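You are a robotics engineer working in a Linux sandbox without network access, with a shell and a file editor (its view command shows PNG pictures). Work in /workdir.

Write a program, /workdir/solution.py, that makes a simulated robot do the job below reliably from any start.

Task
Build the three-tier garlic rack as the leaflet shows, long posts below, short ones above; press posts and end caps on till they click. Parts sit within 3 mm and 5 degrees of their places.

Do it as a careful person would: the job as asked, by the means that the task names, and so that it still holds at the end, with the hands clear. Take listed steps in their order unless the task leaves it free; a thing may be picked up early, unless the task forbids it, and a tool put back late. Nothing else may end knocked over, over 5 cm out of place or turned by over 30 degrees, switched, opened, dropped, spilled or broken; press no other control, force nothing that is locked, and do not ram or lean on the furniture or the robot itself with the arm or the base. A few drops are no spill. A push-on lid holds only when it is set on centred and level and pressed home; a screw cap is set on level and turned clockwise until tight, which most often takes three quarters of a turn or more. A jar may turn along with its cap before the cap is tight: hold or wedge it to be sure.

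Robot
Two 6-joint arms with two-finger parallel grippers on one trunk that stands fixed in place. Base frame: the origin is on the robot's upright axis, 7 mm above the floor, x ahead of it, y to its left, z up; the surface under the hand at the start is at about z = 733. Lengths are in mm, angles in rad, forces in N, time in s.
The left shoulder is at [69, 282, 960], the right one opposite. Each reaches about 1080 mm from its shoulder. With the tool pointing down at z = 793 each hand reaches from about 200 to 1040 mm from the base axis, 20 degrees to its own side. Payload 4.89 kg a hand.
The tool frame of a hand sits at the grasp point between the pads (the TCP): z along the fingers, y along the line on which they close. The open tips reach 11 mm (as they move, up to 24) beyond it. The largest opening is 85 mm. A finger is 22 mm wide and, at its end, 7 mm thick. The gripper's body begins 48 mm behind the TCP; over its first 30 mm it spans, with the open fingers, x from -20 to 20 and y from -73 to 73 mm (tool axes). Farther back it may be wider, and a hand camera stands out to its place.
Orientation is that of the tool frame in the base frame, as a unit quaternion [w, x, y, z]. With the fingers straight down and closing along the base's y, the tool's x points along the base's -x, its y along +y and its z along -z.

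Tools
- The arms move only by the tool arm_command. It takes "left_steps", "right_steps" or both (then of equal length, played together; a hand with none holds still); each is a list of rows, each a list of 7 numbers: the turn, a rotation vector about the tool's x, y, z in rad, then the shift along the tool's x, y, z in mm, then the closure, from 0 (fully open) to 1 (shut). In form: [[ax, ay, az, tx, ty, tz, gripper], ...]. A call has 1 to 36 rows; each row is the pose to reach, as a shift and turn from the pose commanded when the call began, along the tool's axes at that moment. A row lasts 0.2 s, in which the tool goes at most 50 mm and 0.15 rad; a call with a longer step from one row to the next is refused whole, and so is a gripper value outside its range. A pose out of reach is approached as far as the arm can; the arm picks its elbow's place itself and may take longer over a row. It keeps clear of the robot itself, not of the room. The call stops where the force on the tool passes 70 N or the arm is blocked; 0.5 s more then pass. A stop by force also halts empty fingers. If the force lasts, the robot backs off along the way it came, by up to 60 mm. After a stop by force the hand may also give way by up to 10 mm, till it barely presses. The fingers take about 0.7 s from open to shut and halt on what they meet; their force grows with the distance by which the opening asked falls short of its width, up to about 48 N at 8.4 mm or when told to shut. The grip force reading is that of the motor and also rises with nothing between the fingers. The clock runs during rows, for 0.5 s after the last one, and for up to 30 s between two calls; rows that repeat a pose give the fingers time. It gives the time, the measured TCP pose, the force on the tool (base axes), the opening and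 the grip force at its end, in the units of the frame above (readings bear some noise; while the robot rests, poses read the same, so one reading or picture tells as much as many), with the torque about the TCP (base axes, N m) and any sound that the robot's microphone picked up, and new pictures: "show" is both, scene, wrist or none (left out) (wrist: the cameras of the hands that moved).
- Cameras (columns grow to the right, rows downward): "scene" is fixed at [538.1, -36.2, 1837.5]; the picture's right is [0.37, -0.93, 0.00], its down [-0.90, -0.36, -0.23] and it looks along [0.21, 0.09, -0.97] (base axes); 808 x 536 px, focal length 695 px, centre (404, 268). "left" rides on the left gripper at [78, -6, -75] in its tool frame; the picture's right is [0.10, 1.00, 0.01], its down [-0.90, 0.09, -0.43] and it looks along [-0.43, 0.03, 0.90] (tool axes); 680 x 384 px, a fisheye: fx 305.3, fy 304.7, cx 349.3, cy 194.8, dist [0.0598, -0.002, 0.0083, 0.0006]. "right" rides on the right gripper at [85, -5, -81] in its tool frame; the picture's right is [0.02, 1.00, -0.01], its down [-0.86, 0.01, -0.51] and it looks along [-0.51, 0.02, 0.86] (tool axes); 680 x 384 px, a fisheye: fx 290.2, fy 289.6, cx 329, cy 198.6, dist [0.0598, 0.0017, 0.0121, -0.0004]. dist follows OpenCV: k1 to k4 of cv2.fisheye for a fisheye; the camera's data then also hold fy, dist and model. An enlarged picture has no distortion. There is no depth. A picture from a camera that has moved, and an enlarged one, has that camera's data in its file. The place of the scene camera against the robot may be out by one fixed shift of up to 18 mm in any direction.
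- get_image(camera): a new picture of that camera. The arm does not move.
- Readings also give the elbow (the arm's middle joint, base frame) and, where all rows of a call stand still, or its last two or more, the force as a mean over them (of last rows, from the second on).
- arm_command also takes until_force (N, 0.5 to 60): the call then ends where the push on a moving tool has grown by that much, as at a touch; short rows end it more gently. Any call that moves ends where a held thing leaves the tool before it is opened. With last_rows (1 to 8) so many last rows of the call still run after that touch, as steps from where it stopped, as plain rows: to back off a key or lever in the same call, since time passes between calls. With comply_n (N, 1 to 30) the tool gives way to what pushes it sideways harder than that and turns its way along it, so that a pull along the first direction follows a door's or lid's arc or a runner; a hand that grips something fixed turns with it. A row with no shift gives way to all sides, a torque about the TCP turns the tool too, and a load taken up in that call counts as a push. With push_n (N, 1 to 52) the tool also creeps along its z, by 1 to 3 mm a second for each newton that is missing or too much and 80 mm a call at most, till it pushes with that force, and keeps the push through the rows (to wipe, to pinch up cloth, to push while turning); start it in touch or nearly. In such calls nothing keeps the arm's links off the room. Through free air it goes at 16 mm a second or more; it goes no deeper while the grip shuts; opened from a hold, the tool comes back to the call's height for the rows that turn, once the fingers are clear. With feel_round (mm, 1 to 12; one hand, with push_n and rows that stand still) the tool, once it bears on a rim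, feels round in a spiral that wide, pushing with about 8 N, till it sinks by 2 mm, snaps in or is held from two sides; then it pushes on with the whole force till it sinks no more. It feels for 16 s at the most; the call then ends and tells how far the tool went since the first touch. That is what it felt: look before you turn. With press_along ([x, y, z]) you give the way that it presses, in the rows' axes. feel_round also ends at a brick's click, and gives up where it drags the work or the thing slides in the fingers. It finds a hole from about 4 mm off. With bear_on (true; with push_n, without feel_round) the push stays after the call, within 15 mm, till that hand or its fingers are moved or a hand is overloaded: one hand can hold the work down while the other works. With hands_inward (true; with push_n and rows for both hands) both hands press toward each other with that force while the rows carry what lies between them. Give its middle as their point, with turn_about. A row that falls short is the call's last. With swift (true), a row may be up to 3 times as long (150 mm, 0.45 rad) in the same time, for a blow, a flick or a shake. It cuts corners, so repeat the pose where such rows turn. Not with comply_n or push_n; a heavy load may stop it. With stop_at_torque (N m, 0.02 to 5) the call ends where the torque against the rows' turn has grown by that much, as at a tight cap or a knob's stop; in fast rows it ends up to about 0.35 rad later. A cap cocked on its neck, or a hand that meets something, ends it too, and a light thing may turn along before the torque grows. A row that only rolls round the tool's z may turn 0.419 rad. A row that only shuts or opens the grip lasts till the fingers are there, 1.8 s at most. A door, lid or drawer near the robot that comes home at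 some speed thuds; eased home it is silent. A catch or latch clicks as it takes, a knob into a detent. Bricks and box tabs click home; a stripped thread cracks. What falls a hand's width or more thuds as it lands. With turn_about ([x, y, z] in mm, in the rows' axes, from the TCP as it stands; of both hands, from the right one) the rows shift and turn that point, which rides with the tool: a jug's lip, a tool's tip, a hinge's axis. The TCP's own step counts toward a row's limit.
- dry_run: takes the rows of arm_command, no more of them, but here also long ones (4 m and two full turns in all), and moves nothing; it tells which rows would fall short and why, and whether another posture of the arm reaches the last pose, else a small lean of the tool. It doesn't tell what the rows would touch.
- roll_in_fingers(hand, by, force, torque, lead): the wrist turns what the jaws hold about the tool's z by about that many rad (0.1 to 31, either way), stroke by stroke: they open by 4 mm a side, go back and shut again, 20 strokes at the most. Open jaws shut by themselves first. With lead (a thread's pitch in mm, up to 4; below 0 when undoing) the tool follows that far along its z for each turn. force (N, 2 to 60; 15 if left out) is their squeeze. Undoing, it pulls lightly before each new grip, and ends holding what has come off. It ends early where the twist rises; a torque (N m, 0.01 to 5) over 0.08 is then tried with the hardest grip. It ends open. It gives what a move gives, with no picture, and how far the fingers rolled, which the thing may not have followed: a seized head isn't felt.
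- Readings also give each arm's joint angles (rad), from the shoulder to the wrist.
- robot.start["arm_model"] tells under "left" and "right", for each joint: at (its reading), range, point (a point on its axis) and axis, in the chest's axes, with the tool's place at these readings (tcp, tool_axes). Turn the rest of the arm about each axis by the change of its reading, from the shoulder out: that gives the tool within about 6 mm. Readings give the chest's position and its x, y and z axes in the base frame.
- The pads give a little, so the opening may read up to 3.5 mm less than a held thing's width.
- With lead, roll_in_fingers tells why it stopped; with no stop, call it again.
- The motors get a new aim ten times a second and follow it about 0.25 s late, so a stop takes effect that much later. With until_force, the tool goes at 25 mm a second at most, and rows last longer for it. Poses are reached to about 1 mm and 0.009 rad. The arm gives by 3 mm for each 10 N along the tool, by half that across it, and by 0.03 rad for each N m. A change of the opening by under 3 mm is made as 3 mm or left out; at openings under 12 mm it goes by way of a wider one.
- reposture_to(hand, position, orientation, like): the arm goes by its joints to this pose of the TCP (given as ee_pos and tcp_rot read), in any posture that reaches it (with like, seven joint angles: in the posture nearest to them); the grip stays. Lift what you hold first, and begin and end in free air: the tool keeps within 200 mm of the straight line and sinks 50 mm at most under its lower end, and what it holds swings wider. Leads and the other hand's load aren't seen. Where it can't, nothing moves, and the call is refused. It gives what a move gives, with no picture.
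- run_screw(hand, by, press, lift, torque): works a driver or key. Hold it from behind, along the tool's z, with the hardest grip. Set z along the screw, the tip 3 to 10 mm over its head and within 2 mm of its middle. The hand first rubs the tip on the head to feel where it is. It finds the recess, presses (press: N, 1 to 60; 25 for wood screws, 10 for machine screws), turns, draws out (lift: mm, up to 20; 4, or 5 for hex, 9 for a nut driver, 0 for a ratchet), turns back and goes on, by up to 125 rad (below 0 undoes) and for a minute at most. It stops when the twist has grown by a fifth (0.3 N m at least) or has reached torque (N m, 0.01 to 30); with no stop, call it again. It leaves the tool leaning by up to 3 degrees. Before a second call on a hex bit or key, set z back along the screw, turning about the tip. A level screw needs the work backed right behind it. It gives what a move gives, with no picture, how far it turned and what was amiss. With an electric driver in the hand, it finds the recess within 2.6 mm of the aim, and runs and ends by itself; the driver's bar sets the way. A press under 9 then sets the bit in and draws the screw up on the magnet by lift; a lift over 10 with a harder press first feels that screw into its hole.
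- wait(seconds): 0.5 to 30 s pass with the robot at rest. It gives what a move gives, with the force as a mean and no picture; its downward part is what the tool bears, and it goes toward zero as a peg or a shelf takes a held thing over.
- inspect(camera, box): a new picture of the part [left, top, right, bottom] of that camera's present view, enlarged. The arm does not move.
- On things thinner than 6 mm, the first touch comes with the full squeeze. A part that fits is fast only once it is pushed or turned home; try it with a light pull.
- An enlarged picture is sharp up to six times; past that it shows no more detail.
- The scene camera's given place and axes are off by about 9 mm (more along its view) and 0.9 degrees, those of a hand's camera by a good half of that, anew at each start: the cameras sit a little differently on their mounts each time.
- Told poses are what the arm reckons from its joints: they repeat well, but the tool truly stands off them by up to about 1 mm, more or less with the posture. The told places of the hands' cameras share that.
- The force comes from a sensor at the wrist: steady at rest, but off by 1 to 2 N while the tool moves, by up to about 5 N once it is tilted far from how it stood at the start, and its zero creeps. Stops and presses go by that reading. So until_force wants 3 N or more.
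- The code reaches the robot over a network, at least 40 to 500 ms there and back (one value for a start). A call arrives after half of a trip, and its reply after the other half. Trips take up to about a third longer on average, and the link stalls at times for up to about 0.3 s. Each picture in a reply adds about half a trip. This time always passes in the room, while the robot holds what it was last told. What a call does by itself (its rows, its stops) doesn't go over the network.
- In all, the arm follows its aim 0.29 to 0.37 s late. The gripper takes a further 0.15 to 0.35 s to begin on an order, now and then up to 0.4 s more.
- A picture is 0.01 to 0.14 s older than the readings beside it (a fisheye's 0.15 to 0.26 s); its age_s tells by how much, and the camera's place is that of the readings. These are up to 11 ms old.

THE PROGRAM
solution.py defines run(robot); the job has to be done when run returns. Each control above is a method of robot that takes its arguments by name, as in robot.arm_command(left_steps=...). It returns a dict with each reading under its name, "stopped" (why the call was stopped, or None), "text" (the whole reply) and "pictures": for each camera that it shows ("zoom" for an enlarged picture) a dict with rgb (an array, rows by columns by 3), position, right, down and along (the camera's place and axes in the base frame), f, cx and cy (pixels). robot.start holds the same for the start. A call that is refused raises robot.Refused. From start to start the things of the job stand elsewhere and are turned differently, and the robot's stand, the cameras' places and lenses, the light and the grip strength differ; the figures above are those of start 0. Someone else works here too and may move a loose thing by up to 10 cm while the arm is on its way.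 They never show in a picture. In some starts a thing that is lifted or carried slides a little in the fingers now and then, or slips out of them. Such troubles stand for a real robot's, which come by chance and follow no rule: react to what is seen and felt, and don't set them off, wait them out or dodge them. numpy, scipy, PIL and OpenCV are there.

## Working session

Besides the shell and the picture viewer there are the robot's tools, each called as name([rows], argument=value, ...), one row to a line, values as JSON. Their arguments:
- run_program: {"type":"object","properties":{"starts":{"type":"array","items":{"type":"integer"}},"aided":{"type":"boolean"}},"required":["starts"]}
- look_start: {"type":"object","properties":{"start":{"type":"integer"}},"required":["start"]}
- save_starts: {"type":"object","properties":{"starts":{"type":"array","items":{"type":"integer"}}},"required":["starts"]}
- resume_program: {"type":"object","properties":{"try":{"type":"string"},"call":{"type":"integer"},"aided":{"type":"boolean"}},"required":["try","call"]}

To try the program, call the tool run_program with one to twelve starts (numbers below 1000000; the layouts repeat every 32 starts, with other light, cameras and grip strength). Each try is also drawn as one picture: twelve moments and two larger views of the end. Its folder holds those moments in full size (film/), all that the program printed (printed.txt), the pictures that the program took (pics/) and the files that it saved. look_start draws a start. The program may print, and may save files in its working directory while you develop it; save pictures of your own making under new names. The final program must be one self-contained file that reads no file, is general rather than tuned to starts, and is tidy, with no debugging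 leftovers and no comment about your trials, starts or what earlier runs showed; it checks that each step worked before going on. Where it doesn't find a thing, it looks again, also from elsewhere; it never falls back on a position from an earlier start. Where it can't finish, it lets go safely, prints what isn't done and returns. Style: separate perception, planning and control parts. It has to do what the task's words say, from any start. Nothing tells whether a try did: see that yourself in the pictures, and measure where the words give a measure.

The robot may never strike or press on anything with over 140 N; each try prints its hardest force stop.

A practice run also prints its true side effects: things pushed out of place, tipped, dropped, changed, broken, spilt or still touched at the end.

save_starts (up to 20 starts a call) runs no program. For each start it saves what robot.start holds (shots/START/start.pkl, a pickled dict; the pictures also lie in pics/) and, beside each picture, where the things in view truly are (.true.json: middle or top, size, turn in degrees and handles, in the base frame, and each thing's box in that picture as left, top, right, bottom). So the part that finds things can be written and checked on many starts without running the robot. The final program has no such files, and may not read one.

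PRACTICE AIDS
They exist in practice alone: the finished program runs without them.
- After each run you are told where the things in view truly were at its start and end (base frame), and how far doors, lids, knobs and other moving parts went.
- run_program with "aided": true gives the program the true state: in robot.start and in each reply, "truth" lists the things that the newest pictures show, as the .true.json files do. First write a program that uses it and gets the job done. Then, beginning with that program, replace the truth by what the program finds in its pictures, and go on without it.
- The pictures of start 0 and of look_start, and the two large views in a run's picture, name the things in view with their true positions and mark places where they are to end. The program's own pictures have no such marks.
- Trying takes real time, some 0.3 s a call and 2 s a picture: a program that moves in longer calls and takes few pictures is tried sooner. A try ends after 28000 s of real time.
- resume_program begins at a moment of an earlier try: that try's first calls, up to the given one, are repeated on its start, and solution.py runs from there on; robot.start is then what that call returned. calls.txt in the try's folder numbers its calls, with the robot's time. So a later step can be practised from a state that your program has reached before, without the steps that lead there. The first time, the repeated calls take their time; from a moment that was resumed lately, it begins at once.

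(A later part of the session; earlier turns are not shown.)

View /workdir/runs/003_start12/film.png

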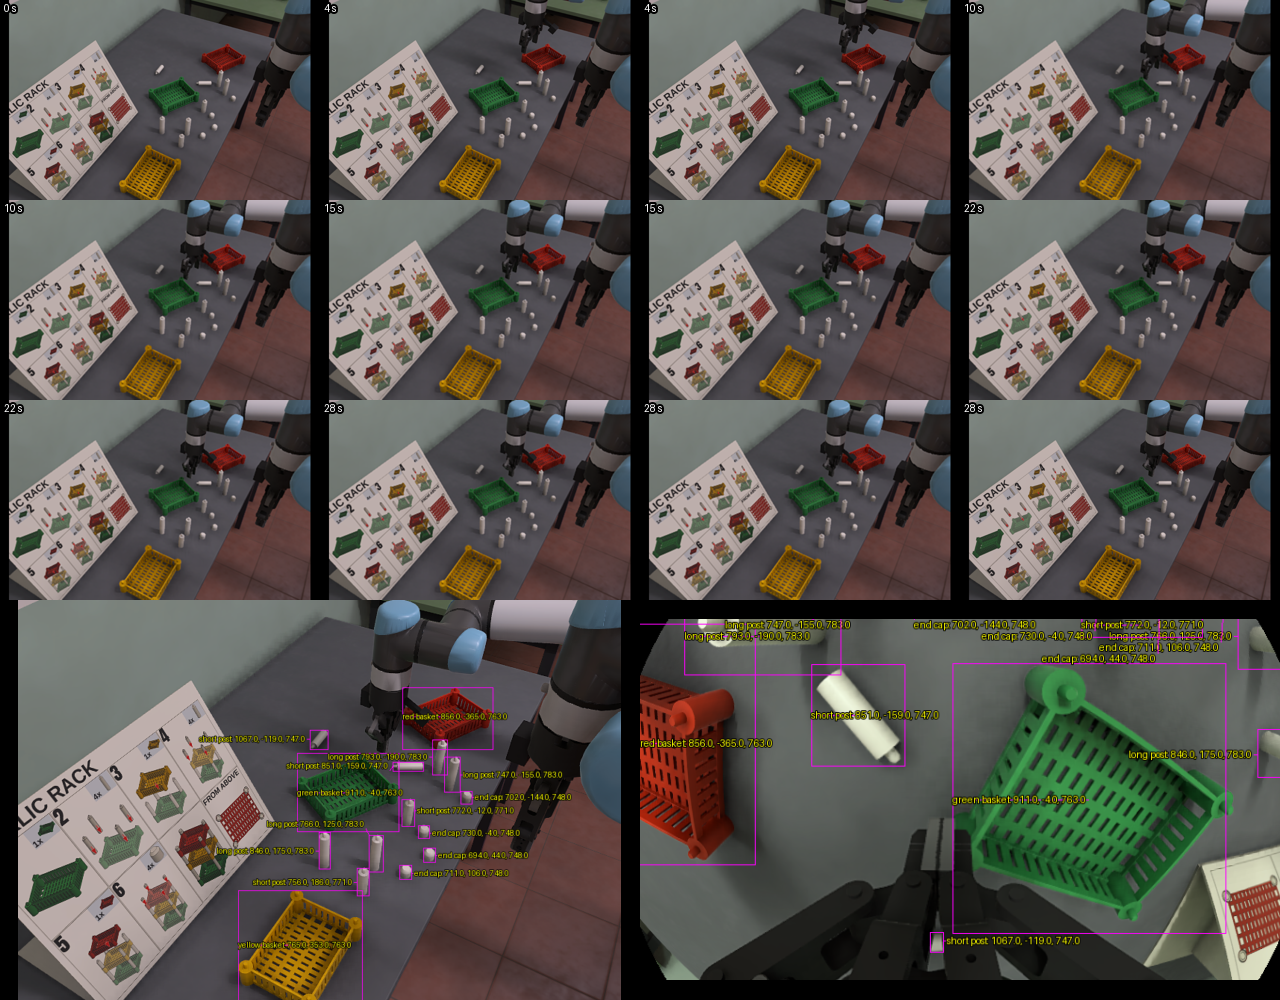

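```bash
cd /workdir; cat > dev/tile.py <<'E'
import sys,cv2,numpy as np
# tile.py out cols width files...
out,cols,w=sys.argv[1],int(sys.argv[2]),int(sys.argv[3])
ims=[]
for f in sys.argv[4:]:
    im=cv2.imread(f); h=int(im.shape[0]*w/im.shape[1]); im=cv2.resize(im,(w,h),interpolation=cv2.INTER_AREA if w<im.shape[1] else cv2.INTER_CUBIC)
    cv2.putText(im,f.split('/')[-1][:-4],(4,14),0,.45,(0,255,255),1); ims.append(im)
rows=[]
for i in range(0,len(ims),cols):
    r=ims[i:i+cols]; H=max(x.shape[0] for x in r)
    r=[np.pad(x,((0,H-x.shape[0]),(0,0),(0,0))) for x in r]+[np.zeros((H,w,3),np.uint8)]*(cols-len(r))
    rows.append(np.hstack(r))
cv2.imwrite(out,np.vstack(rows),[1,92])
E
P=runs/003_start12/pics; python3 dev/tile.py dev/t.jpg 2 760 $P/001_zoom.png $P/002_zoom.png $P/005_zoom.png $P/012_zoom.png $P/017_right.png $P/004_right.png; cat $P/012_zoom.json $P/010_right.json
```

```text
{"position": [819.5, -105.4, 905.2], "right": [-0.0197, 0.9998, 0.009], "down": [0.8767, 0.0129, 0.4809], "along": [0.4806, 0.0173, -0.8768], "f": 542.8, "cx": 345.7, "cy": 406.1, "age_s": 0.162}{"position": [819.4, -105.4, 905.5], "right": [-0.0197, 0.9998, 0.0105], "down": [0.877, 0.0123, 0.4805], "along": [0.4802, 0.0186, -0.877], "f": 303.0, "cx": 342.3, "cy": 193.2, "fy": 302.4, "dist": [0.0637, -0.0049, 0.0066, -0.0007], "model": "fisheye", "age_s": 0.175}
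```

View /workdir/dev/t.jpg

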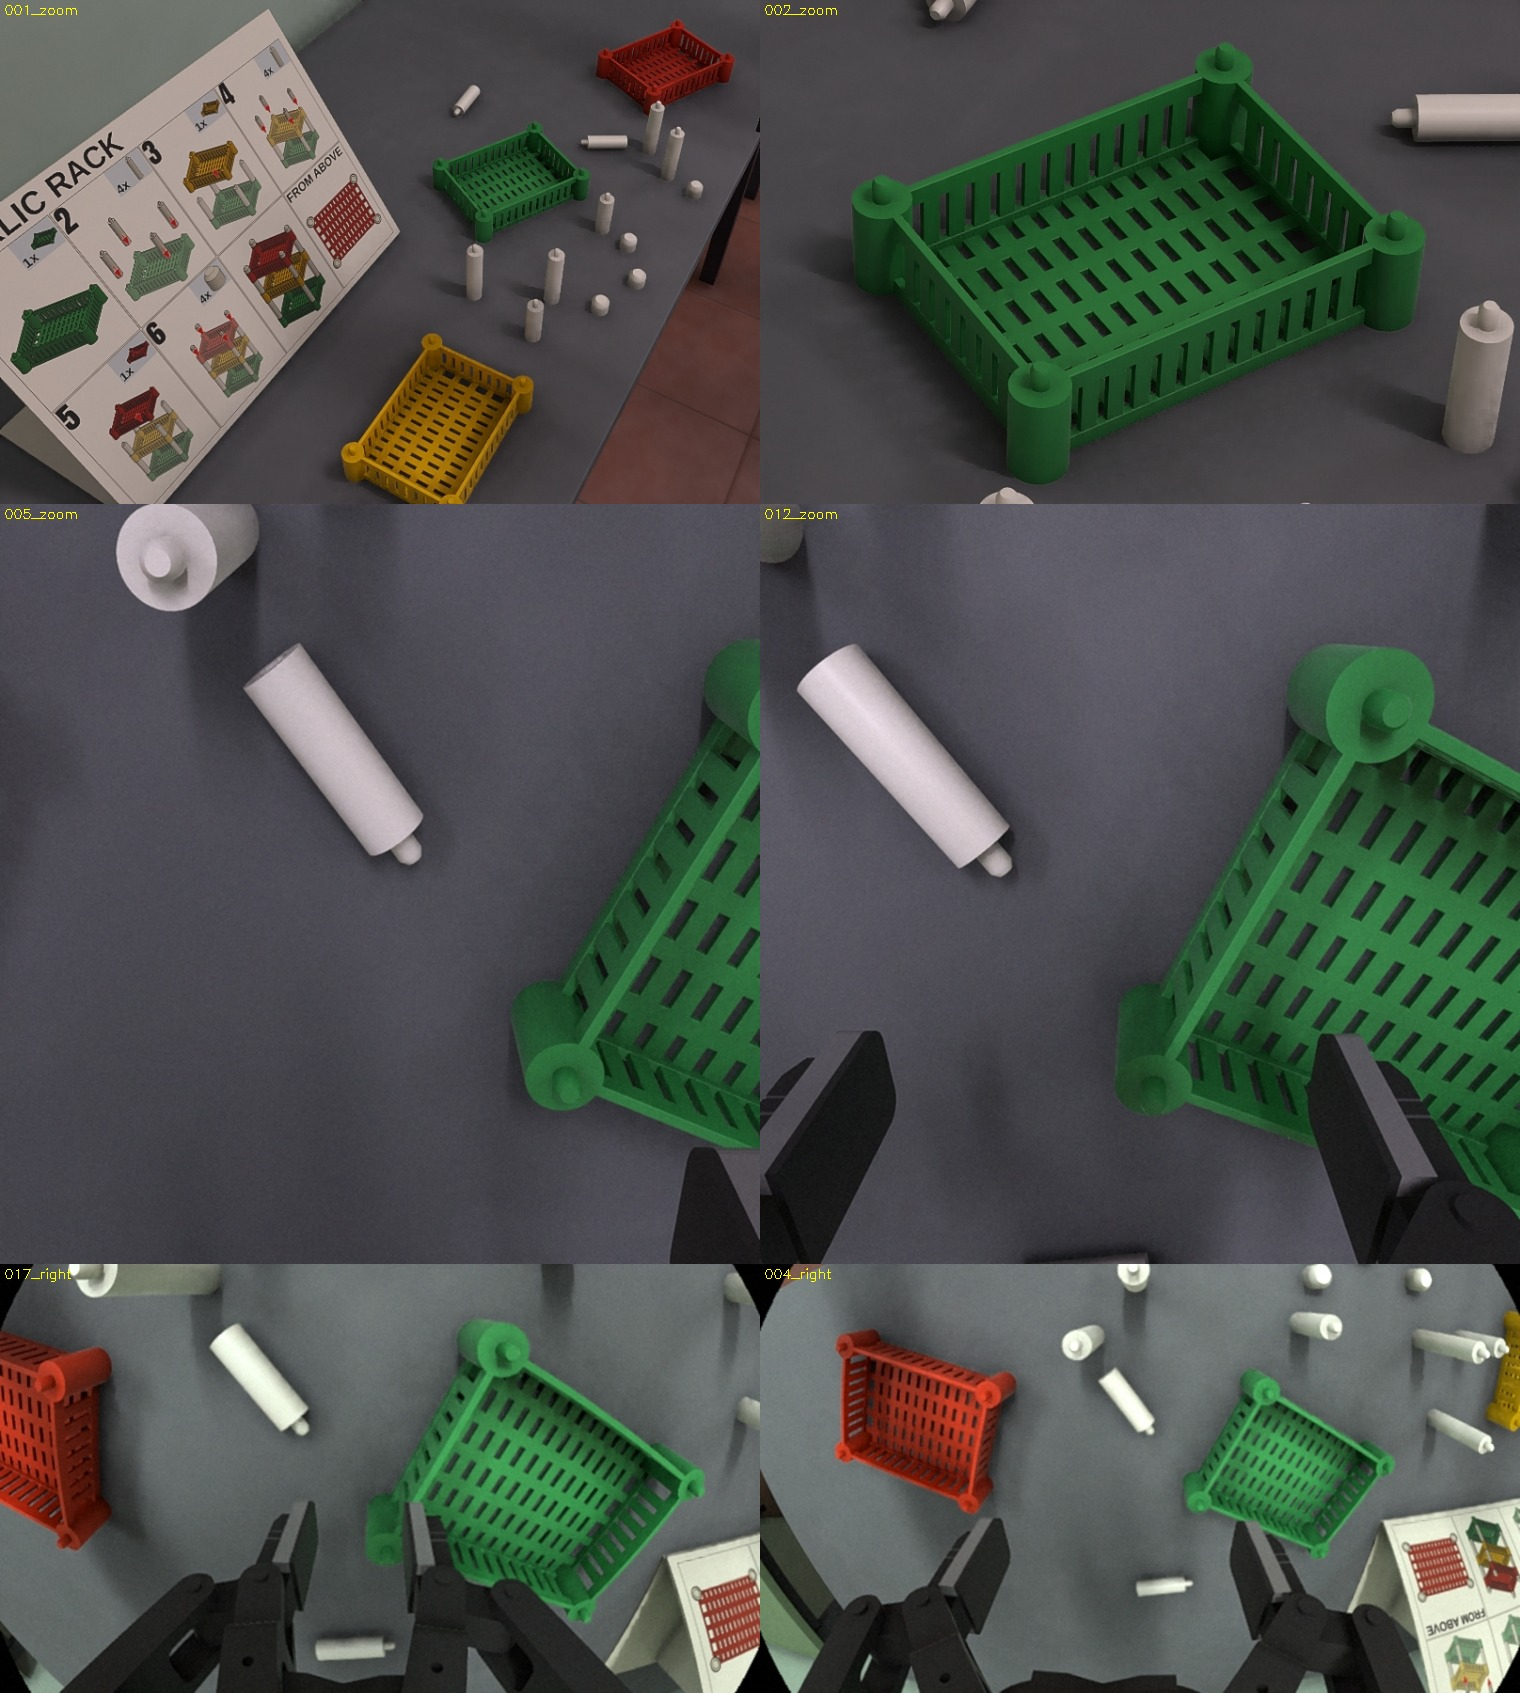

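```bash
cd /workdir; cat > dev/truth.py <<'E'
import json,pickle,numpy as np
def truth(s):
    T={}
    for c in ['scene','left','right']:
        for t in json.load(open(f'/workdir/shots/{s}/pics/000_{c}.true.json'))['things']:
            T[(t['name'],tuple(t['centre']))]=t
    return list(T.values())
def load(s): return pickle.load(open(f'/workdir/shots/{s}/start.pkl','rb'))
E
cd dev; python3 -c "
from truth import *
for s in range(32):
    T=truth(s); d=load(s)
    f=lambda t:(int(np.hypot(t['centre'][0]-60,t['centre'][1]-420)),int(np.hypot(t['centre'][0]-60,t['centre'][1]+420)))
    g=lambda t:('L' if f(t)[0]<f(t)[1] else 'R')+str(min(f(t)))+('*' if t['tilt'] else '')
    print(s,'G',f(T[0]),'B',*[g(t) for t in T[1:] if 'basket' in t['name']],'| long',*sorted(g(t) for t in T if 'long' in t['name']),'| short',*sorted(g(t) for t in T if 'short' in t['name']),'| cap',*sorted(g(t) for t in T if 'cap' in t['name']))
from scipy.spatial.transform import Rotation as Rot
for s in range(0,32,3):
    d=load(s)
    o=[]
    for a in ('left','right'):
        q=d[a+'_tcp_rot'];R=Rot.from_quat([*q[1:],q[0]]).as_matrix();p=d['pictures'][a]
        o+=[d[a+'_ee_pos'],(R.T@(p['position']-d[a+'_ee_pos'])).round(),(R.T@p['along']).round(2)]
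    print(s,*o,d['pictures']['scene']['position'],d['arm_model']['left']['point'][0],d['chest position'])
for s in (0,1,2):
  for a in ('left','right'):
    m=load(s)['arm_model'][a];P=np.array(m['point']+[m['tcp']]);A=np.array(m['axis']);ax=A[1]
    D=np.diff(P[[0,1,3,4,5,6,7]],axis=0)
    print([(round(v@ax,1),round(np.linalg.norm(v-(v@ax)*ax),1)) for v in D].__repr__().replace('np.float64',''))
"
```

```text
0 G (903, 858) B L681 R703 | long L770 L832 R708 R782 | short L780 L794 R625 R709 | cap L691 R669 R680 R719
1 G (870, 840) B R667 L678 | long L746 L921 R705 R817 | short L673 L696 R588 R736 | cap L683 L691 R634 R661
2 G (877, 947) B R993 L671 | long L692 L808 R804 R854 | short L723 L752 R721 R968* | cap L689 L724 R764 R767
3 G (986, 1060) B R818 L763 | long L792 L848 L884 R800 | short L773 L825 L834 R831 | cap L718 L733 L781 R791
4 G (905, 908) B L704 R825 | long L747 L762 R745 R953 | short L817 L833 R831 R850 | cap L718 L845 R766 R789
5 G (889, 876) B L679 R905 | long L698 R663 R732 R882 | short L652 L777 L811 R776 | cap L706 L724 R680 R731
6 G (861, 948) B L743 R777 | long L749 L863 R696 R930 | short L637 L806 R746 R820 | cap L679 L695 L714 R739
7 G (917, 878) B R838 L851 | long L811 R676 R759 R846 | short L685 L738 L964 R709 | cap L723 L753 R712 R749
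8 G (841, 912) B R761 L689 | long L600 L650 L735 L835 | short R729 R793 R822 R838 | cap L662 L692 L731 R733
9 G (981, 888) B L828 R730 | long L836 R666 R699 R778 | short L776 L917 R653 R693 | cap L753 R732 R734 R830
10 G (947, 900) B L806 R741 | long L834 L921 R673 R819 | short L779 L869 R687 R966 | cap L724 L764 R727 R770
11 G (977, 865) B R839 L840 | long L738 L892 R717 R770 | short L993 R638 R877* R997 | cap L829 R669 R697 R766
12 G (950, 947) B L708 R797 | long L765 L823 R736 R768 | short L734 R1051* R820 R832* | cap L722 L737 R698 R788
13 G (1048, 972) B L875 R765 | long L801 L902 R844 R912 | short L817 L888 R773 R824 | cap L863 R788 R825 R895
14 G (992, 923) B L837 R839 | long L860 L996 R791 R823 | short L809 R763* R777 R870 | cap L827 R716 R787 R845
15 G (906, 939) B R735 L770 | long L678 L789 R753 R842 | short L710 L739 R805 R878 | cap L681 L731 R674 R785
16 G (1098, 925) B L876 R878 | long R747 R847 R860 R919 | short L817 L927 R725* R904 | cap R763 R776 R787 R834
17 G (1002, 922) B R791 L853 | long L735 L958 R725 R753 | short L832 R700 R787 R816* | cap L787 R653 R689 R750
18 G (888, 815) B R795 L722 | long L707 R631 R682 R960 | short L789 R647* R708 R762* | cap L744 R615 R654 R673
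19 G (1085, 912) B L846 R761 | long R731 R732 R771 R816 | short L842 R646 R790 R840 | cap R721 R722 R749 R782
20 G (956, 1028) B R884 L729 | long L773 L810 L894 R814 | short L698 L755 R814 R826 | cap L679 L786 L823 R760
21 G (1063, 847) B R742 L828 | long R654 R735 R885 R969 | short R771 R809 R847 R975 | cap R701 R749 R765 R833
22 G (944, 928) B L705 R904 | long L667 L733 L737 R738 | short L866 R676 R792 R892 | cap L773 L802 R700 R787
23 G (980, 905) B R793 L863 | long L819 L988 R674 R766 | short L810 L923 R829 R972 | cap L793 R702 R776 R783
24 G (913, 952) B R772 L687 | long L669 L728 R794 R826 | short L597 L805 R697 R746* | cap L682 L713 L749 R692
25 G (955, 847) B L793 R716 | long L717 R713 R726 R865 | short L866 L920 R613 R688 | cap L823 R657 R659 R719
26 G (885, 981) B R759 L629 | long L691 L695 L754 R755 | short L700 R714* R835 R887* | cap L652 L683 L784 R687
27 G (921, 1010) B L840 R877 | long L714 L850 R1045 R942 | short L762 L835 L902 R844 | cap L765 L779 L794 L807
28 G (898, 892) B L778 R834 | long L749 L778 R763 R912 | short L692 L950 R640* R803 | cap L720 L765 R736 R748
29 G (962, 919) B L722 R862 | long L762 L822 R697 R842 | short L729 L771 R662 R721 | cap L729 L812 R656 R722
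30 G (939, 984) B L821 R787 | long L638 L709 L872 R815 | short L761 R716* R875* R990* | cap L671 L705 L795 L842
31 G (1025, 983) B R810 L754 | long L857 R691 R704 R793 | short L754 L812 L847 R843 | cap L676 R612 R689 R764
0 [713.4, 329.7, 1004.1] [ 79.  -7. -74.] [-0.43  0.03  0.9 ] [690.6, -304.2, 1039.5] [ 84.  -4. -81.] [-0.51  0.02  0.86] [ 538.1  -36.2 1837.5] [60.0, 420.0, 0.0] [-0.1, -0.1, 960.2]
3 [598.3, 299.7, 1086.5] [ 79.   3. -77.] [-0.43 -0.03  0.9 ] [583.9, -172.6, 1001.5] [ 78.  -5. -75.] [-0.41  0.02  0.91] [ 314.4   86.4 2117.4] [60.0, 420.0, 0.0] [0.1, -0.1, 959.9]
6 [542.2, 333.2, 1006.9] [ 76.  -2. -75.] [-0.5   0.05  0.86] [602.8, -244.0, 1011.1] [ 82.   7. -76.] [-0.49  0.07  0.87] [ 540.2  235.7 1883.8] [60.0, 420.0, 0.0] [0.1, 0.0, 960.1]
9 [543.5, 138.7, 1009.6] [ 76.   5. -74.] [-0.44  0.02  0.9 ] [648.8, -294.2, 1008.0] [ 82.  -1. -79.] [-0.38 -0.02  0.92] [ 509.5  211.7 2141.2] [60.0, 420.0, 0.0] [-0.2, -0.2, 959.9]
12 [527.9, 189.1, 1064.4] [ 81.   6. -79.] [-0.5   0.02  0.86] [586.1, -299.2, 1060.9] [ 74.   3. -77.] [-0.48  0.02  0.88] [ 464.4  710.  1545.4] [60.0, 420.0, 0.0] [0.0, -0.2, 960.1]
15 [644.6, 278.9, 1072.7] [ 83.  -5. -75.] [-0.49 -0.01  0.87] [646.2, -278.5, 1020.1] [ 76.   2. -80.] [-0.49 -0.02  0.87] [ 530.4  -76.2 1803.8] [60.0, 420.0, 0.0] [0.0, -0.1, 960.0]
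18 [596.8, 237.5, 1040.5] [ 81.  -7. -77.] [-0.43 -0.03  0.9 ] [593.6, -266.7, 991.1] [ 78.   6. -81.] [-0.36  0.03  0.93] [ 554.5  137.2 1805.8] [60.0, 420.0, 0.0] [-0.0, 0.0, 959.7]
21 [554.3, 81.2, 996.0] [ 83.   4. -73.] [-0.47  0.    0.88] [544.7, -311.0, 1086.9] [ 74.   4. -76.] [-0.45 -0.04  0.89] [ 456.2  -54.6 2168.6] [60.0, 420.0, 0.0] [0.0, 0.1, 960.0]
24 [532.1, 376.2, 1018.0] [ 78.  -4. -79.] [-0.45 -0.07  0.89] [535.8, -164.1, 1080.5] [ 78.   6. -76.] [-0.44 -0.06  0.9 ] [ 358.5  143.8 1788.8] [60.0, 420.0, 0.0] [0.0, -0.0, 960.1]
27 [504.2, 362.1, 1062.9] [ 86.  -1. -78.] [-0.46  0.02  0.89] [550.9, -100.9, 1093.4] [ 77.  -5. -79.] [-0.36 -0.    0.93] [ 695.7   88.6 1864.5] [60.0, 420.0, 0.0] [-0.0, 0.0, 960.0]
30 [497.7, 336.4, 1043.4] [ 84.  -3. -75.] [-0.42  0.02  0.91] [638.0, -187.8, 1086.0] [ 79.   2. -82.] [-0.36 -0.    0.93] [ 512.4  311.9 1782.9] [60.0, 420.0, 0.0] [0.0, -0.0, 960.1]
[((-138.0), (0.0)), ((131.0), (425.0)), ((-0.0), (392.0)), ((-127.1), (0.0)), ((0.1), (141.4)), ((-0.0), (142.1))]
[((138.0), (0.0)), ((-130.9), (425.0)), ((-0.0), (392.0)), ((127.0), (0.0)), ((0.1), (141.4)), ((0.0), (142.0))]
[((-138.0), (0.0)), ((131.0), (425.0)), ((-0.0), (392.1)), ((-127.0), (0.0)), ((0.2), (141.4)), ((0.2), (142.1))]
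[((138.0), (0.0)), ((-130.9), (425.0)), ((0.0), (392.0)), ((126.9), (0.0)), ((-0.0), (141.4)), ((-0.0), (142.1))]
[((-138.0), (0.0)), ((131.0), (425.0)), ((-0.0), (392.0)), ((-127.0), (0.0)), ((-0.1), (141.4)), ((-0.1), (142.1))]
[((138.0), (0.0)), ((-131.0), (425.0)), ((0.1), (392.0)), ((127.0), (0.0)), ((-0.0), (141.4)), ((-0.0), (142.1))]
```

```bash
cd /workdir
cat > dev/base.py <<'E'
import numpy as np, cv2, pickle, time
from scipy.spatial.transform import Rotation as Rot
np.set_printoptions(suppress=True,linewidth=200)
UP=np.array([0,0,1.])
def unit(v): v=np.asarray(v,float); return v/np.maximum(np.linalg.norm(v,axis=-1,keepdims=True),1e-12)
def q2R(q): return Rot.from_quat([q[1],q[2],q[3],q[0]]).as_matrix()
DOWN=np.diag([-1.,1.,-1.])
def Rz(a): return Rot.from_rotvec([0,0,a]).as_matrix()
def Ry(a): return Rot.from_rotvec([0,a,0]).as_matrix()
def Rx(a): return Rot.from_rotvec([a,0,0]).as_matrix()
def ori(yaw,tilt=0,side=0): return Rz(np.radians(yaw))@Ry(-np.radians(tilt))@Rx(np.radians(side))@DOWN
class Kin:
    def __init__(s,model,chest):
        P=np.array(model['point'])+chest; A=np.array(model['axis']); pitch=A[1]
        pl=lambda v:np.linalg.norm(v-(v@pitch)*pitch)
        s.base=P[0]; s.upper=pl(P[3]-P[1]); s.fore=pl(P[4]-P[3]); s.off=(P[5]-P[0])@pitch
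        s.neck=abs((P[6]-P[5])@A[5]); s.hand=(np.array(model['tcp'])+chest-P[5])@np.array(model['tool_axes'])[2]
    def frame(s,p,t):
        W=p-s.hand*t; d=W-s.base; phi=np.arctan2(d[1],d[0])-np.arcsin(s.off/np.hypot(*d[:2]))
        a=np.array([-np.sin(phi),np.cos(phi),0]); n=unit(np.cross(t,a))
        return W,a,n
    def solve(s,p,R):
        W,a,n=s.frame(p,R[:,2]); J=W-s.neck*n-s.off*a-s.base
        return np.linalg.norm(J), np.arctan2(n@R[:,1],-n@R[:,0])
    def ok(s,p,R):
        D,q=s.solve(np.array(p,float),R); return D<808 and abs(q)<2.98
    def orient(s,p,t,q):
        n=s.frame(p,t)[2]; x=-n*np.cos(q)+np.cross(t,-n)*np.sin(q)
        return np.column_stack([x,np.cross(t,x),t])
class Arm:
    def __init__(s,robot,side):
        s.r=robot; s.side=side; s.upd(robot.start); s.p=s.mp.copy(); s.R=s.mR.copy(); s.g=0. if s.w>80 else 1.
        s.k=Kin(robot.start['arm_model'][side],np.array(robot.start['chest position']))
    def upd(s,o):
        s.o=o; s.mp=np.array(o[s.side+'_ee_pos']); s.mR=q2R(o[s.side+'_tcp_rot']); s.w=o[s.side+'_grip_width']; s.F=np.array(o[s.side+'_force'])
    def move(s,p=None,R=None,g=None,step=45,hold=0,sync=False,quiet=False,**kw):
        if sync: s.p=s.mp.copy(); s.R=s.mR.copy()
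        p=s.p if p is None else np.array(p,float); R=s.R if R is None else R
        if g is not None: s.g=g
        q0=s.k.solve(s.p,s.R)[1]; q1=s.k.solve(p,R)[1]
        n=int(max(1,np.ceil(np.linalg.norm(p-s.p)/step)))
        while True:
            ps=[s.p+(p-s.p)*k/n for k in range(n+1)]
            Rs=[s.k.orient(ps[k],unit(s.R[:,2]+(R[:,2]-s.R[:,2])*k/n),q0+(q1-q0)*k/n) for k in range(n+1)]
            if max(Rot.from_matrix(Rs[k].T@Rs[k+1]).magnitude() for k in range(n))<.14: break
            n+=1
        path=list(zip(ps,Rs))[1:]; path+=[path[-1]]*hold
        for i in range(0,len(path),36):
            rows=[[*map(float,Rot.from_matrix(s.R.T@b).as_rotvec()),*map(float,s.R.T@(a-s.p)),float(s.g)] for a,b in path[i:i+36]]
            o=s.r.arm_command(**{s.side+'_steps':rows},**kw)
            s.upd(o); s.p,s.R=path[i:i+36][-1]
        if not quiet or o['stopped']: s.show()
        return o
    def show(s):
        o=s.o
        extra={k:v for k,v in o.items() if not k.startswith(('left_','right_','chest')) and k not in('text','time_s','truth','pictures','stopped') and 'joints allow' not in k}
        print(s.side[0],'t',o['time_s'],'at',s.mp.round(1),'err',(s.mp-s.p).round(1),Rot.from_matrix(s.mR@s.R.T).as_rotvec().round(3),'F',s.F,'T',o[s.side+'_ft_torque'],'w',s.w,o[s.side+'_grasp_force'],o['stopped'],extra or '')
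def things(o):
    return o['truth']
E
cat dev/base.py > solution.py; cat >> solution.py <<'E'
def run(robot):
    A={a:Arm(robot,a) for a in ('left','right')}
    T=robot.start['truth']; data=[]
    mount={}
    for a,arm in A.items():
        p=robot.start['pictures'][a]; mount[a]=(arm.mR.T@(p['position']-arm.mp),arm.mR.T@p['along'])
    park={'left':[480,520,1080],'right':[480,-520,1080]}
    last=robot.start
    for a in A: last=A[a].move(park[a],DOWN,hold=2)
    def snap(cam,box):
        o=robot.inspect(camera=cam,box=box)
        data.append(dict(cam=cam,box=box,pic=o['pictures']['zoom'],state={k:v for k,v in last.items() if k not in('pictures','text')}))
    snap('scene',[0,0,808,536]); snap('scene',[200,150,620,430])
    g=np.array([t for t in T if t['name']=='green basket'][0]['centre'])
    for a,arm in A.items():
        sg=1 if a=='left' else -1
        for off,dist,yaw,tilt,side,half in [((-100,sg*130,0),420,0,-20,0,190),((-80,0,0),400,0,0,0,190),((0,0,0),300,-sg*30,15,0,150),((0,0,0),300,-sg*100,5,0,150),((0,0,0),300,-sg*170,-25,0,150),((0,0,0),300,sg*50,-15,-sg*25,150),((-150,sg*80,0),280,-sg*30,0,0,150),((-150,sg*80,0),280,-sg*150,0,0,150)]:
            R=ori(yaw,tilt,side); c,al=mount[a]
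            p=g+off-dist*(R@al)-R@c
            for k in range(40):
                if arm.k.ok(p,R): break
                d=arm.k.base-p; d[2]=0; p=p+5*unit(d)
            p[2]=max(p[2],g[2]+130)
            print(k*5,end=' ')
            last=arm.move(p,R,hold=3)
            snap(a,[340-half,192-half,340+half,192+half])
        last=arm.move(park[a],DOWN,hold=2)
    pickle.dump(dict(start=robot.start,data=data),open('data.pkl','wb'))
E
```

```text
(no output)
```

run_program(starts=[0,5,28], aided=true)

```text
start 0: the program ran to its end; ended at 84 s after 38 calls; force stops 0; side effects: none; picture: runs/004_start0/film.png
truly, at the start (base frame, mm): green basket middle [833.0, -47.0, 758.0], turned -4.0 degrees; yellow basket middle [735.0, 324.0, 758.0], turned -143.0 degrees; red basket middle [760.0, -353.0, 758.0], turned -128.0 degrees; long post middle [729.0, 38.0, 778.0], turned 15.0 degrees; long post middle [724.0, -174.0, 778.0], turned 27.0 degrees; long post middle [836.0, 118.0, 778.0], turned -36.0 degrees; long post middle [821.0, -238.0, 778.0], turned -14.0 degrees; short post middle [662.0, -250.0, 766.0], turned 14.0 degrees; short post middle [703.0, -120.0, 766.0], turned 7.0 degrees; short post middle [768.0, 92.0, 766.0], turned 15.0 degrees; short post middle [797.0, 124.0, 766.0], turned -27.0 degrees; end cap middle [684.0, 122.0, 743.0], turned -15.0 degrees; end cap middle [621.0, -55.0, 743.0], turned 5.0 degrees; end cap middle [646.0, -2.0, 743.0], turned 15.0 degrees; end cap middle [663.0, -104.0, 743.0], turned 24.0 degrees; leaflet middle [1032.0, 337.0, 867.0], turned -78.0 degrees
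truly, at the end (base frame, mm): green basket middle [833.0, -47.0, 758.0], turned -4.0 degrees; yellow basket middle [735.0, 324.0, 758.0], turned -143.0 degrees; red basket middle [760.0, -353.0, 758.0], turned -128.0 degrees; long post middle [729.0, 38.0, 778.0], turned 15.0 degrees; long post middle [724.0, -174.0, 778.0], turned 27.0 degrees; long post middle [836.0, 118.0, 778.0], turned -36.0 degrees; long post middle [821.0, -238.0, 778.0], turned -14.0 degrees; short post middle [662.0, -250.0, 766.0], turned 14.0 degrees; short post middle [703.0, -120.0, 766.0], turned 7.0 degrees; short post middle [768.0, 92.0, 766.0], turned 15.0 degrees; short post middle [797.0, 124.0, 766.0], turned -27.0 degrees; end cap middle [684.0, 122.0, 743.0], turned -15.0 degrees; end cap middle [621.0, -55.0, 743.0], turned 5.0 degrees; end cap middle [646.0, -2.0, 743.0], turned 15.0 degrees; end cap middle [663.0, -104.0, 743.0], turned 24.0 degrees
 0.12, -0.02] w 85.1 0.1 None 
20 l t 9.8 at [ 722.1   84.1 1079.1] err [-0.1 -0.3 -0. ] [-0.     0.003 -0.   ] F [-0.5 -0.9 -0.3] T [0.11, -0.05, -0.06] w 85.1 0.2 None 
0 l t 12.4 at [ 658.   -53.7 1044.2] err [-0.5  0.3  0. ] [-0.002 -0.002  0.002] F [ 0.2 -0.2 -0.1] T [0.04, 0.03, 0.01] w 85.1 0.1 None 
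0 l t 15.1 at [744.2   0.1 934.2] err [-0.2  0.1  0. ] [-0.001  0.     0.001] F [-0.3  0.1  0.6] T [-0.01, -0.01, 0.04] w 85.1 0.0 None 
0 l t 18.7 at [840.9  20.9 949. ] err [-0.4  0.2  0.1] [-0.002 -0.    -0.003] F [-0.6  0.  -0.2] T [0.01, -0.09, 0.0] w 85.1 0.2 None 
0 l t 22.4 at [796.2 -50.3 957.3] err [-0.3 -0.5 -0.1] [ 0.001 -0.001 -0.002] F [0.3 0.5 0.2] T [-0.07, 0.04, 0.01] w 85.1 0.1 None 
0 l t 30.2 at [770.3   1.7 944.8] err [ 0.3 -0.1  0.4] [ 0.005 -0.003  0.004] F [-0.9  1.5  0.4] T [-0.17, -0.11, 0.04] w 85.1 0.1 None 
0 l t 34.4 at [644.6  51.5 936. ] err [-0.1 -0.3 -0.1] [ 0.001  0.004 -0.005] F [-0.3 -0.4 -0.5] T [0.06, -0.04, 0.01] w 85.1 0.1 None 
0 l t 39.1 at [718.5  57.2 936. ] err [ 0.1  0.4 -0.1] [ 0.003  0.005 -0.002] F [-0.9 -0.6  0. ] T [0.07, -0.12, 0.02] w 85.1 0.0 None 
l t 45.1 at [ 479.9  520.1 1079.6] err [-0.1  0.1 -0.4] [-0.002 -0.004 -0.002] F [-0.2 -0.4 -0.4] T [0.05, -0.04, 0.01] w 85.1 0.1 None 
0 r t 48.6 at [ 708.2 -180.7 1065.9] err [-0.3  0.2 -0.6] [-0.002 -0.001 -0.002] F [ 0.  -0.1  0.9] T [0.01, -0.04, 0.04] w 85.1 0.0 None 
0 r t 51.1 at [ 635.   -50.2 1021.8] err [ 0.5  0.3 -0.4] [0.002 0.    0.002] F [ 0.3 -0.2 -0.3] T [0.02, 0.02, -0.03] w 85.1 0.1 None 
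0 r t 53.8 at [ 736.8 -103.9  912.3] err [-0.3  0.3 -0. ] [ 0.001  0.    -0.003] F [-0.3  0.4  0. ] T [-0.07, -0.06, -0.07] w 85.1 0.1 None 
0 r t 57.4 at [ 848.8 -128.9  929.6] err [-0.1 -0.3  0.2] [ 0.001 -0.002 -0.002] F [-0.7  0.6  0.3] T [-0.12, -0.09, -0.04] w 85.1 0.0 None 
0 r t 61.1 at [819.9 -42.9 948.3] err [0.1 0.2 0.3] [-0.003  0.002  0.002] F [ 0.1 -0.1 -1. ] T [0.0, -0.07, -0.07] w 85.1 0.0 None 
0 r t 68.9 at [759.5 -77.9 930.2] err [ 0.6 -0.1 -0.6] [ 0.001 -0.    -0.001] F [-0.2  1.6 -0.4] T [-0.22, -0.02, -0.09] w 85.1 0.1 None 
0 r t 73.1 at [ 633.9 -157.   919. ] err [ 0.4 -0.1  0.3] [ 0.002 -0.001 -0.004] F [0.3 0.1 0.3] T [-0.01, 0.05, -0.02] w 85.1 0.2 None 
0 r t 77.8 at [ 733.9 -155.2  918.9] err [ 0.3 -0.3  0.2] [ 0.001  0.004 -0.   ] F [-0.3  0.1  0.7] T [-0.05, -0.05, -0.01] w 85.1 0.1 None 
r t 83.8 at [ 479.9 -519.8 1079.7] err [-0.1  0.2 -0.3] [ 0.002  0.002 -0.002] F [0.4 0.1 0.4] T [0.01, 0.07, -0.01] w 85.1 0.1 None

start 5: the program ran to its end; ended at 82 s after 38 calls; force stops 0; side effects: none; picture: runs/004_start5/film.png
truly, at the start (base frame, mm): green basket middle [837.0, -14.0, 771.0], turned -125.0 degrees; yellow basket middle [732.0, 317.0, 771.0], turned -102.0 degrees; red basket middle [964.0, -367.0, 771.0], turned 60.0 degrees; long post middle [747.0, -166.0, 793.0], turned 11.0 degrees; long post middle [903.0, -158.0, 793.0], turned -14.0 degrees; long post middle [712.0, 169.0, 793.0], turned -12.0 degrees; long post middle [676.0, -174.0, 793.0], turned -5.0 degrees; short post middle [806.0, -204.0, 780.0], turned -31.0 degrees; short post middle [645.0, 132.0, 780.0], turned 7.0 degrees; short post middle [773.0, 109.0, 780.0], turned -3.0 degrees; short post middle [832.0, 170.0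, 780.0], turned -29.0 degrees; end cap middle [682.0, 85.0, 756.0], turned 144.0 degrees; end cap middle [662.0, 16.0, 756.0], turned 138.0 degrees; end cap middle [680.0, -31.0, 756.0], turned -8.0 degrees; end cap middle [656.0, -91.0, 756.0], turned -13.0 degrees
truly, at the end (base frame, mm): green basket middle [837.0, -14.0, 771.0], turned -125.0 degrees; yellow basket middle [732.0, 317.0, 771.0], turned -102.0 degrees; red basket middle [964.0, -367.0, 771.0], turned 60.0 degrees; long post middle [747.0, -166.0, 793.0], turned 11.0 degrees; long post middle [903.0, -158.0, 793.0], turned -14.0 degrees; long post middle [712.0, 169.0, 793.0], turned -12.0 degrees; long post middle [676.0, -174.0, 793.0], turned -5.0 degrees; short post middle [806.0, -204.0, 780.0], turned -31.0 degrees; short post middle [645.0, 132.0, 780.0], turned 7.0 degrees; short post middle [773.0, 109.0, 780.0], turned -3.0 degrees; short post middle [832.0, 170.0, 780.0], turned -29.0 degrees; end cap middle [682.0, 85.0, 756.0], turned 144.0 degrees; end cap middle [662.0, 16.0, 756.0], turned 138.0 degrees; end cap middle [680.0, -31.0, 756.0], turned -8.0 degrees; end cap middle [656.0, -91.0, 756.0], turned -13.0 degrees
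0.1] [ 0.    -0.004  0.002] F [-0.1  0.5 -0.6] T [-0.08, -0.01, 0.0] w 85.3 0.0 None 
15 l t 9.8 at [ 738.9  151.6 1089.3] err [-0.1  0.1 -0.2] [-0.     0.001 -0.002] F [ 0.2  0.6 -0.6] T [-0.13, 0.06, 0.04] w 85.3 0.0 None 
0 l t 12.3 at [ 672.1   14.8 1057.7] err [ 0.6 -0.   0.1] [0.002 0.    0.004] F [0.3 0.  0.3] T [0.01, 0.05, 0.01] w 85.3 0.1 None 
0 l t 14.9 at [768.5  52.5 949.3] err [0.3 0.3 0.1] [ 0.002  0.002 -0.   ] F [0.1 0.7 0.1] T [-0.05, 0.05, 0.0] w 85.3 0.0 None 
10 l t 18.4 at [861.2  45.9 962.7] err [0.2 0.2 0.1] [-0.002 -0.     0.   ] F [0.4 0.4 0.1] T [-0.07, 0.04, 0.05] w 85.3 0.0 None 
0 l t 22.0 at [798.2 -43.3 967.5] err [0.1 0.8 0.4] [-0.    -0.001  0.004] F [0.2 0.4 0.6] T [0.01, 0.07, 0.0] w 85.3 0.0 None 
0 l t 29.7 at [759.   54.3 944.7] err [0.4 0.5 0.1] [-0.    -0.002 -0.001] F [1.3 1.  0.6] T [-0.05, 0.21, -0.06] w 85.3 0.1 None 
0 l t 33.8 at [667.9 102.7 949. ] err [0.3 0.4 0. ] [-0.004  0.001  0.004] F [ 0.7  0.1 -0.1] T [0.0, 0.1, 0.04] w 85.3 0.1 None 
0 l t 38.4 at [728.8  65.  949.1] err [0.6 0.3 0.1] [-0.002  0.001  0.002] F [-0.1  0.6  0.1] T [-0.06, 0.02, 0.04] w 85.3 0.0 None 
l t 44.3 at [ 479.6  520.2 1080. ] err [-0.4  0.2  0. ] [ 0.002 -0.004  0.   ] F [0.4 0.2 0.3] T [-0.02, 0.05, 0.02] w 85.3 0.1 None 
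25 r t 47.9 at [ 744.  -150.6 1089.5] err [ 0.1  0.7 -0.1] [ 0.002 -0.001  0.002] F [-0.3 -0.4  0.3] T [0.02, -0.04, -0.02] w 85.3 0.0 None 
0 r t 50.4 at [ 683.8  -12.  1062.7] err [-0.3  0.   0.5] [ 0.002  0.    -0.   ] F [-0.1 -0.2 -1. ] T [0.02, -0.03, 0.0] w 85.3 0.1 None 
0 r t 53.0 at [761.7 -53.7 953.9] err [-0.5  0.4 -0.2] [-0.003  0.001  0.005] F [-0.4 -0.2 -0.4] T [0.04, -0.11, 0.0] w 85.3 0.1 None 
0 r t 56.4 at [842.8 -65.  965.9] err [-0.6  0.4 -0.2] [-0.002 -0.002 -0.005] F [-0.3  0.  -0.6] T [-0.02, -0.05, 0.0] w 85.3 0.1 None 
0 r t 60.1 at [783.9  -7.5 965.7] err [-0.7 -0.  -0.1] [-0.004  0.002 -0.001] F [ 0.1 -0.1 -1.5] T [0.04, -0.14, 0.0] w 85.3 0.1 None 
0 r t 67.8 at [782.8 -76.8 955.4] err [-0.4  0.   0.3] [0.005 0.001 0.005] F [-0.9 -0.9 -0.2] T [0.1, -0.19, -0.03] w 85.3 0.0 None 
0 r t 71.8 at [ 661.9 -104.6  951.5] err [-0.4  0.4  0.1] [0.002 0.001 0.002] F [ 0.3 -0.4 -0.2] T [0.05, 0.04, 0.01] w 85.3 0.0 None 
0 r t 76.5 at [ 708.6 -109.6  951.3] err [-0.3  0.3 -0.1] [-0.001  0.004  0.004] F [-0.4  0.  -0.7] T [-0.03, -0.07, 0.0] w 85.3 0.2 None 
r t 82.3 at [ 479.7 -519.7 1079.7] err [-0.3  0.3 -0.3] [0.002 0.002 0.002] F [-0.1  0.5 -0.5] T [-0.08, -0.02, 0.01] w 85.3 0.0 None

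start 28: the program ran to its end; ended at 83 s after 38 calls; force stops 0; side effects: none; picture: runs/004_start28/film.png
truly, at the start (base frame, mm): green basket middle [851.0, -7.0, 760.0], turned 76.0 degrees; red basket middle [837.0, 374.0, 760.0], turned 132.0 degrees; yellow basket middle [894.0, -395.0, 760.0], turned -99.0 degrees; long post middle [944.0, -192.0, 782.0], turned 34.0 degrees; long post middle [771.0, 184.0, 782.0], turned 9.0 degrees; long post middle [782.0, -172.0, 782.0], turned -11.0 degrees; long post middle [808.0, 203.0, 782.0], turned -1.0 degrees; short post middle [660.0, -196.0, 743.0], turned -106.0 degrees; short post middle [977.0, 168.0, 769.0], turned -24.0 degrees; short post middle [815.0, -146.0, 769.0], turned -24.0 degrees; short post middle [680.0, 112.0, 769.0], turned 11.0 degrees; end cap middle [744.0, 76.0, 744.0], turned -9.0 degrees; end cap middle [690.0, 71.0, 744.0], turned 96.0 degrees; end cap middle [688.0, -12.0, 744.0], turned -1.0 degrees; end cap middle [746.0, -152.0, 744.0], turned 90.0 degrees
truly, at the end (base frame, mm): green basket middle [851.0, -7.0, 760.0], turned 76.0 degrees; red basket middle [837.0, 374.0, 760.0], turned 132.0 degrees; yellow basket middle [894.0, -395.0, 760.0], turned -99.0 degrees; long post middle [944.0, -192.0, 782.0], turned 34.0 degrees; long post middle [771.0, 184.0, 782.0], turned 9.0 degrees; long post middle [782.0, -172.0, 782.0], turned -11.0 degrees; long post middle [808.0, 203.0, 782.0], turned -1.0 degrees; short post middle [660.0, -196.0, 743.0], turned -106.0 degrees; short post middle [977.0, 168.0, 769.0], turned -24.0 degrees; short post middle [815.0, -146.0, 769.0], turned -24.0 degrees; short post middle [680.0, 112.0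, 769.0], turned 11.0 degrees; end cap middle [744.0, 76.0, 744.0], turned -9.0 degrees; end cap middle [690.0, 71.0, 744.0], turned 96.0 degrees; end cap middle [688.0, -12.0, 744.0], turned -1.0 degrees; end cap middle [746.0, -152.0, 744.0], turned 90.0 degrees
-0.9 -0.2 -0.1] [ 0.002 -0.004  0.002] F [0.7 0.4 0.1] T [-0.05, 0.1, 0.0] w 85.1 0.0 None 
15 l t 9.6 at [ 750.6  157.  1077.8] err [0.3 0.6 0.2] [ 0.002  0.001 -0.   ] F [-0.4 -1.   0.2] T [0.14, -0.09, -0.06] w 85.1 0.1 None 
0 l t 12.1 at [ 683.4   19.7 1045.7] err [-0.   0.   0.8] [ 0.     0.002 -0.002] F [ 0.2  0.1 -0.6] T [0.01, 0.05, 0.0] w 85.1 0.0 None 
0 l t 14.8 at [779.6  57.7 936.8] err [-0.2  0.7  0.2] [ 0.001 -0.     0.002] F [-0.6 -0.4  0.5] T [0.06, -0.08, 0.03] w 85.1 0.1 None 
15 l t 18.3 at [867.8  56.7 950.7] err [0.3 0.3 0.6] [-0.001 -0.002  0.   ] F [ 0.4 -0.3  0.1] T [0.06, 0.06, 0.0] w 85.1 0.1 None 
0 l t 21.9 at [813.7 -33.6 956.2] err [0.3 0.2 0.7] [0.004 0.002 0.003] F [ 0.  -0.1 -1.2] T [0.03, -0.07, 0.01] w 85.1 0.0 None 
0 l t 29.7 at [774.4  58.  934.4] err [0.1 0.4 0.4] [-0.005 -0.002 -0.001] F [ 0.6 -0.1  0.3] T [0.03, 0.06, -0.02] w 85.1 0.1 None 
0 l t 33.8 at [679.  107.7 937. ] err [0.2 0.6 0.2] [ 0.     0.    -0.005] F [-0.3 -0.8 -0.4] T [0.14, -0.05, 0.0] w 85.1 0.0 None 
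0 l t 38.5 at [741.4  75.4 937. ] err [-0.2  0.3  0.2] [0.001 0.002 0.   ] F [ 0.6 -1.  -0.3] T [0.16, 0.08, 0.0] w 85.1 0.0 None 
l t 44.4 at [ 480.1  520.3 1080.1] err [0.1 0.3 0.1] [ 0.    -0.004 -0.002] F [0.4 0.1 0. ] T [0.01, 0.04, 0.01] w 85.1 0.1 None 
25 r t 48.0 at [ 749.4 -156.3 1076.7] err [-0.2  0.  -0.2] [-0.001  0.001  0.004] F [ 1.   0.4 -1.7] T [-0.07, 0.22, 0.0] w 85.1 0.0 None 
0 r t 50.6 at [ 691.7  -16.2 1047.2] err [0.3 0.5 0.2] [0.002 0.    0.   ] F [ 0.8 -0.2  0.2] T [0.05, 0.09, 0.0] w 85.1 0.1 None 
0 r t 53.2 at [777.5 -56.7 939.6] err [ 0.  -0.4  0.6] [-0.002  0.002  0.   ] F [ 0.5 -1.   1. ] T [0.17, 0.08, 0.05] w 85.1 0.1 None 
0 r t 56.7 at [866.9 -61.5 951.2] err [ 0.4 -0.5 -0.4] [-0.001 -0.    -0.005] F [ 0.3  0.1 -0.1] T [-0.02, 0.05, 0.01] w 85.1 0.1 None 
0 r t 60.4 at [805.2   7.1 953.6] err [-0.2  0.  -0.3] [-0.001 -0.001  0.002] F [ 0.5 -2.7  2.8] T [0.4, 0.19, 0.15] w 85.1 0.1 None 
0 r t 68.2 at [788.8 -69.2 938.9] err [ 0.4  0.3 -0.1] [ 0.002 -0.004 -0.003] F [ 0.3 -1.5 -0.1] T [0.22, 0.04, 0.08] w 85.1 0.0 None 
0 r t 72.2 at [ 676.6 -107.2  937.5] err [-0.3 -0.3  0. ] [ 0.002  0.001 -0.002] F [0.4 0.2 0.5] T [-0.02, 0.03, -0.01] w 85.1 0.1 None 
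0 r t 76.9 at [730.6 -98.  937.4] err [ 0.3 -0.1 -0.1] [-0.003  0.003  0.002] F [0.1 0.  0. ] T [0.0, 0.0, 0.02] w 85.1 0.0 None 
r t 83.0 at [ 479.8 -519.6 1080. ] err [-0.2  0.4  0. ] [ 0.002  0.004 -0.002] F [0.3 0.2 0.5] T [-0.02, 0.04, 0.0] w 85.1 0.0 None
```

```bash
cd /workdir; ls runs/004_start28 runs/004_start28/pics | grep -v json | tr '\n' ' '; P=runs/004_start28/pics; python3 dev/tile.py dev/t.jpg 4 450 $(ls $P/*zoom.png | head -12); python3 -c "
import pickle
d=pickle.load(open('runs/004_start28/data.pkl','rb'))
for x in d['data'][:6]: print(x['cam'],x['box'],{k:x['pic'][k] for k in ('f','cx','cy','age_s')})
print({k:v for k,v in d['start']['pictures']['left'].items() if k!='rgb'})"
```

```text
runs/004_start28: calls.txt data.pkl film film.png pics printed.txt solution.py  runs/004_start28/pics: 000_left.png 000_right.png 000_scene.png 004_zoom.png 005_zoom.png 007_zoom.png 010_zoom.png 012_zoom.png 015_zoom.png 017_zoom.png 020_zoom.png 022_zoom.png 025_zoom.png 029_zoom.png 032_zoom.png 034_zoom.png 037_zoom.png 039_zoom.png 042_zoom.png 044_zoom.png 047_zoom.png scene [0, 0, 808, 536] {'f': 713.8, 'cx': 404.0, 'cy': 268.0, 'age_s': 0.096}
scene [200, 150, 620, 430] {'f': 1366.3, 'cx': 392.5, 'cy': 225.9, 'age_s': 0.113}
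left [150, 2, 530, 382] {'f': 405.7, 'cx': 378.2, 'cy': 329.2, 'age_s': 0.182}
left [150, 2, 530, 382] {'f': 405.7, 'cx': 378.2, 'cy': 329.2, 'age_s': 0.197}
left [190, 42, 490, 342] {'f': 576.7, 'cx': 383.6, 'cy': 327.9, 'age_s': 0.166}
left [190, 42, 490, 342] {'f': 576.7, 'cx': 383.6, 'cy': 327.9, 'age_s': 0.195}
{'position': array([ 520.8,  291.4, 1075. ]), 'right': array([ 0.0616,  0.9971, -0.0464]), 'down': array([ 0.9018, -0.0357,  0.4306]), 'along': array([ 0.4277, -0.0684, -0.9013]), 'f': 302.8, 'cx': 356.8, 'cy': 187.5, 'fy': 302.2, 'dist': array([ 0.0541, -0.0099,  0.01  ,  0.0005]), 'model': 'fisheye', 'age_s': 0.191}
```

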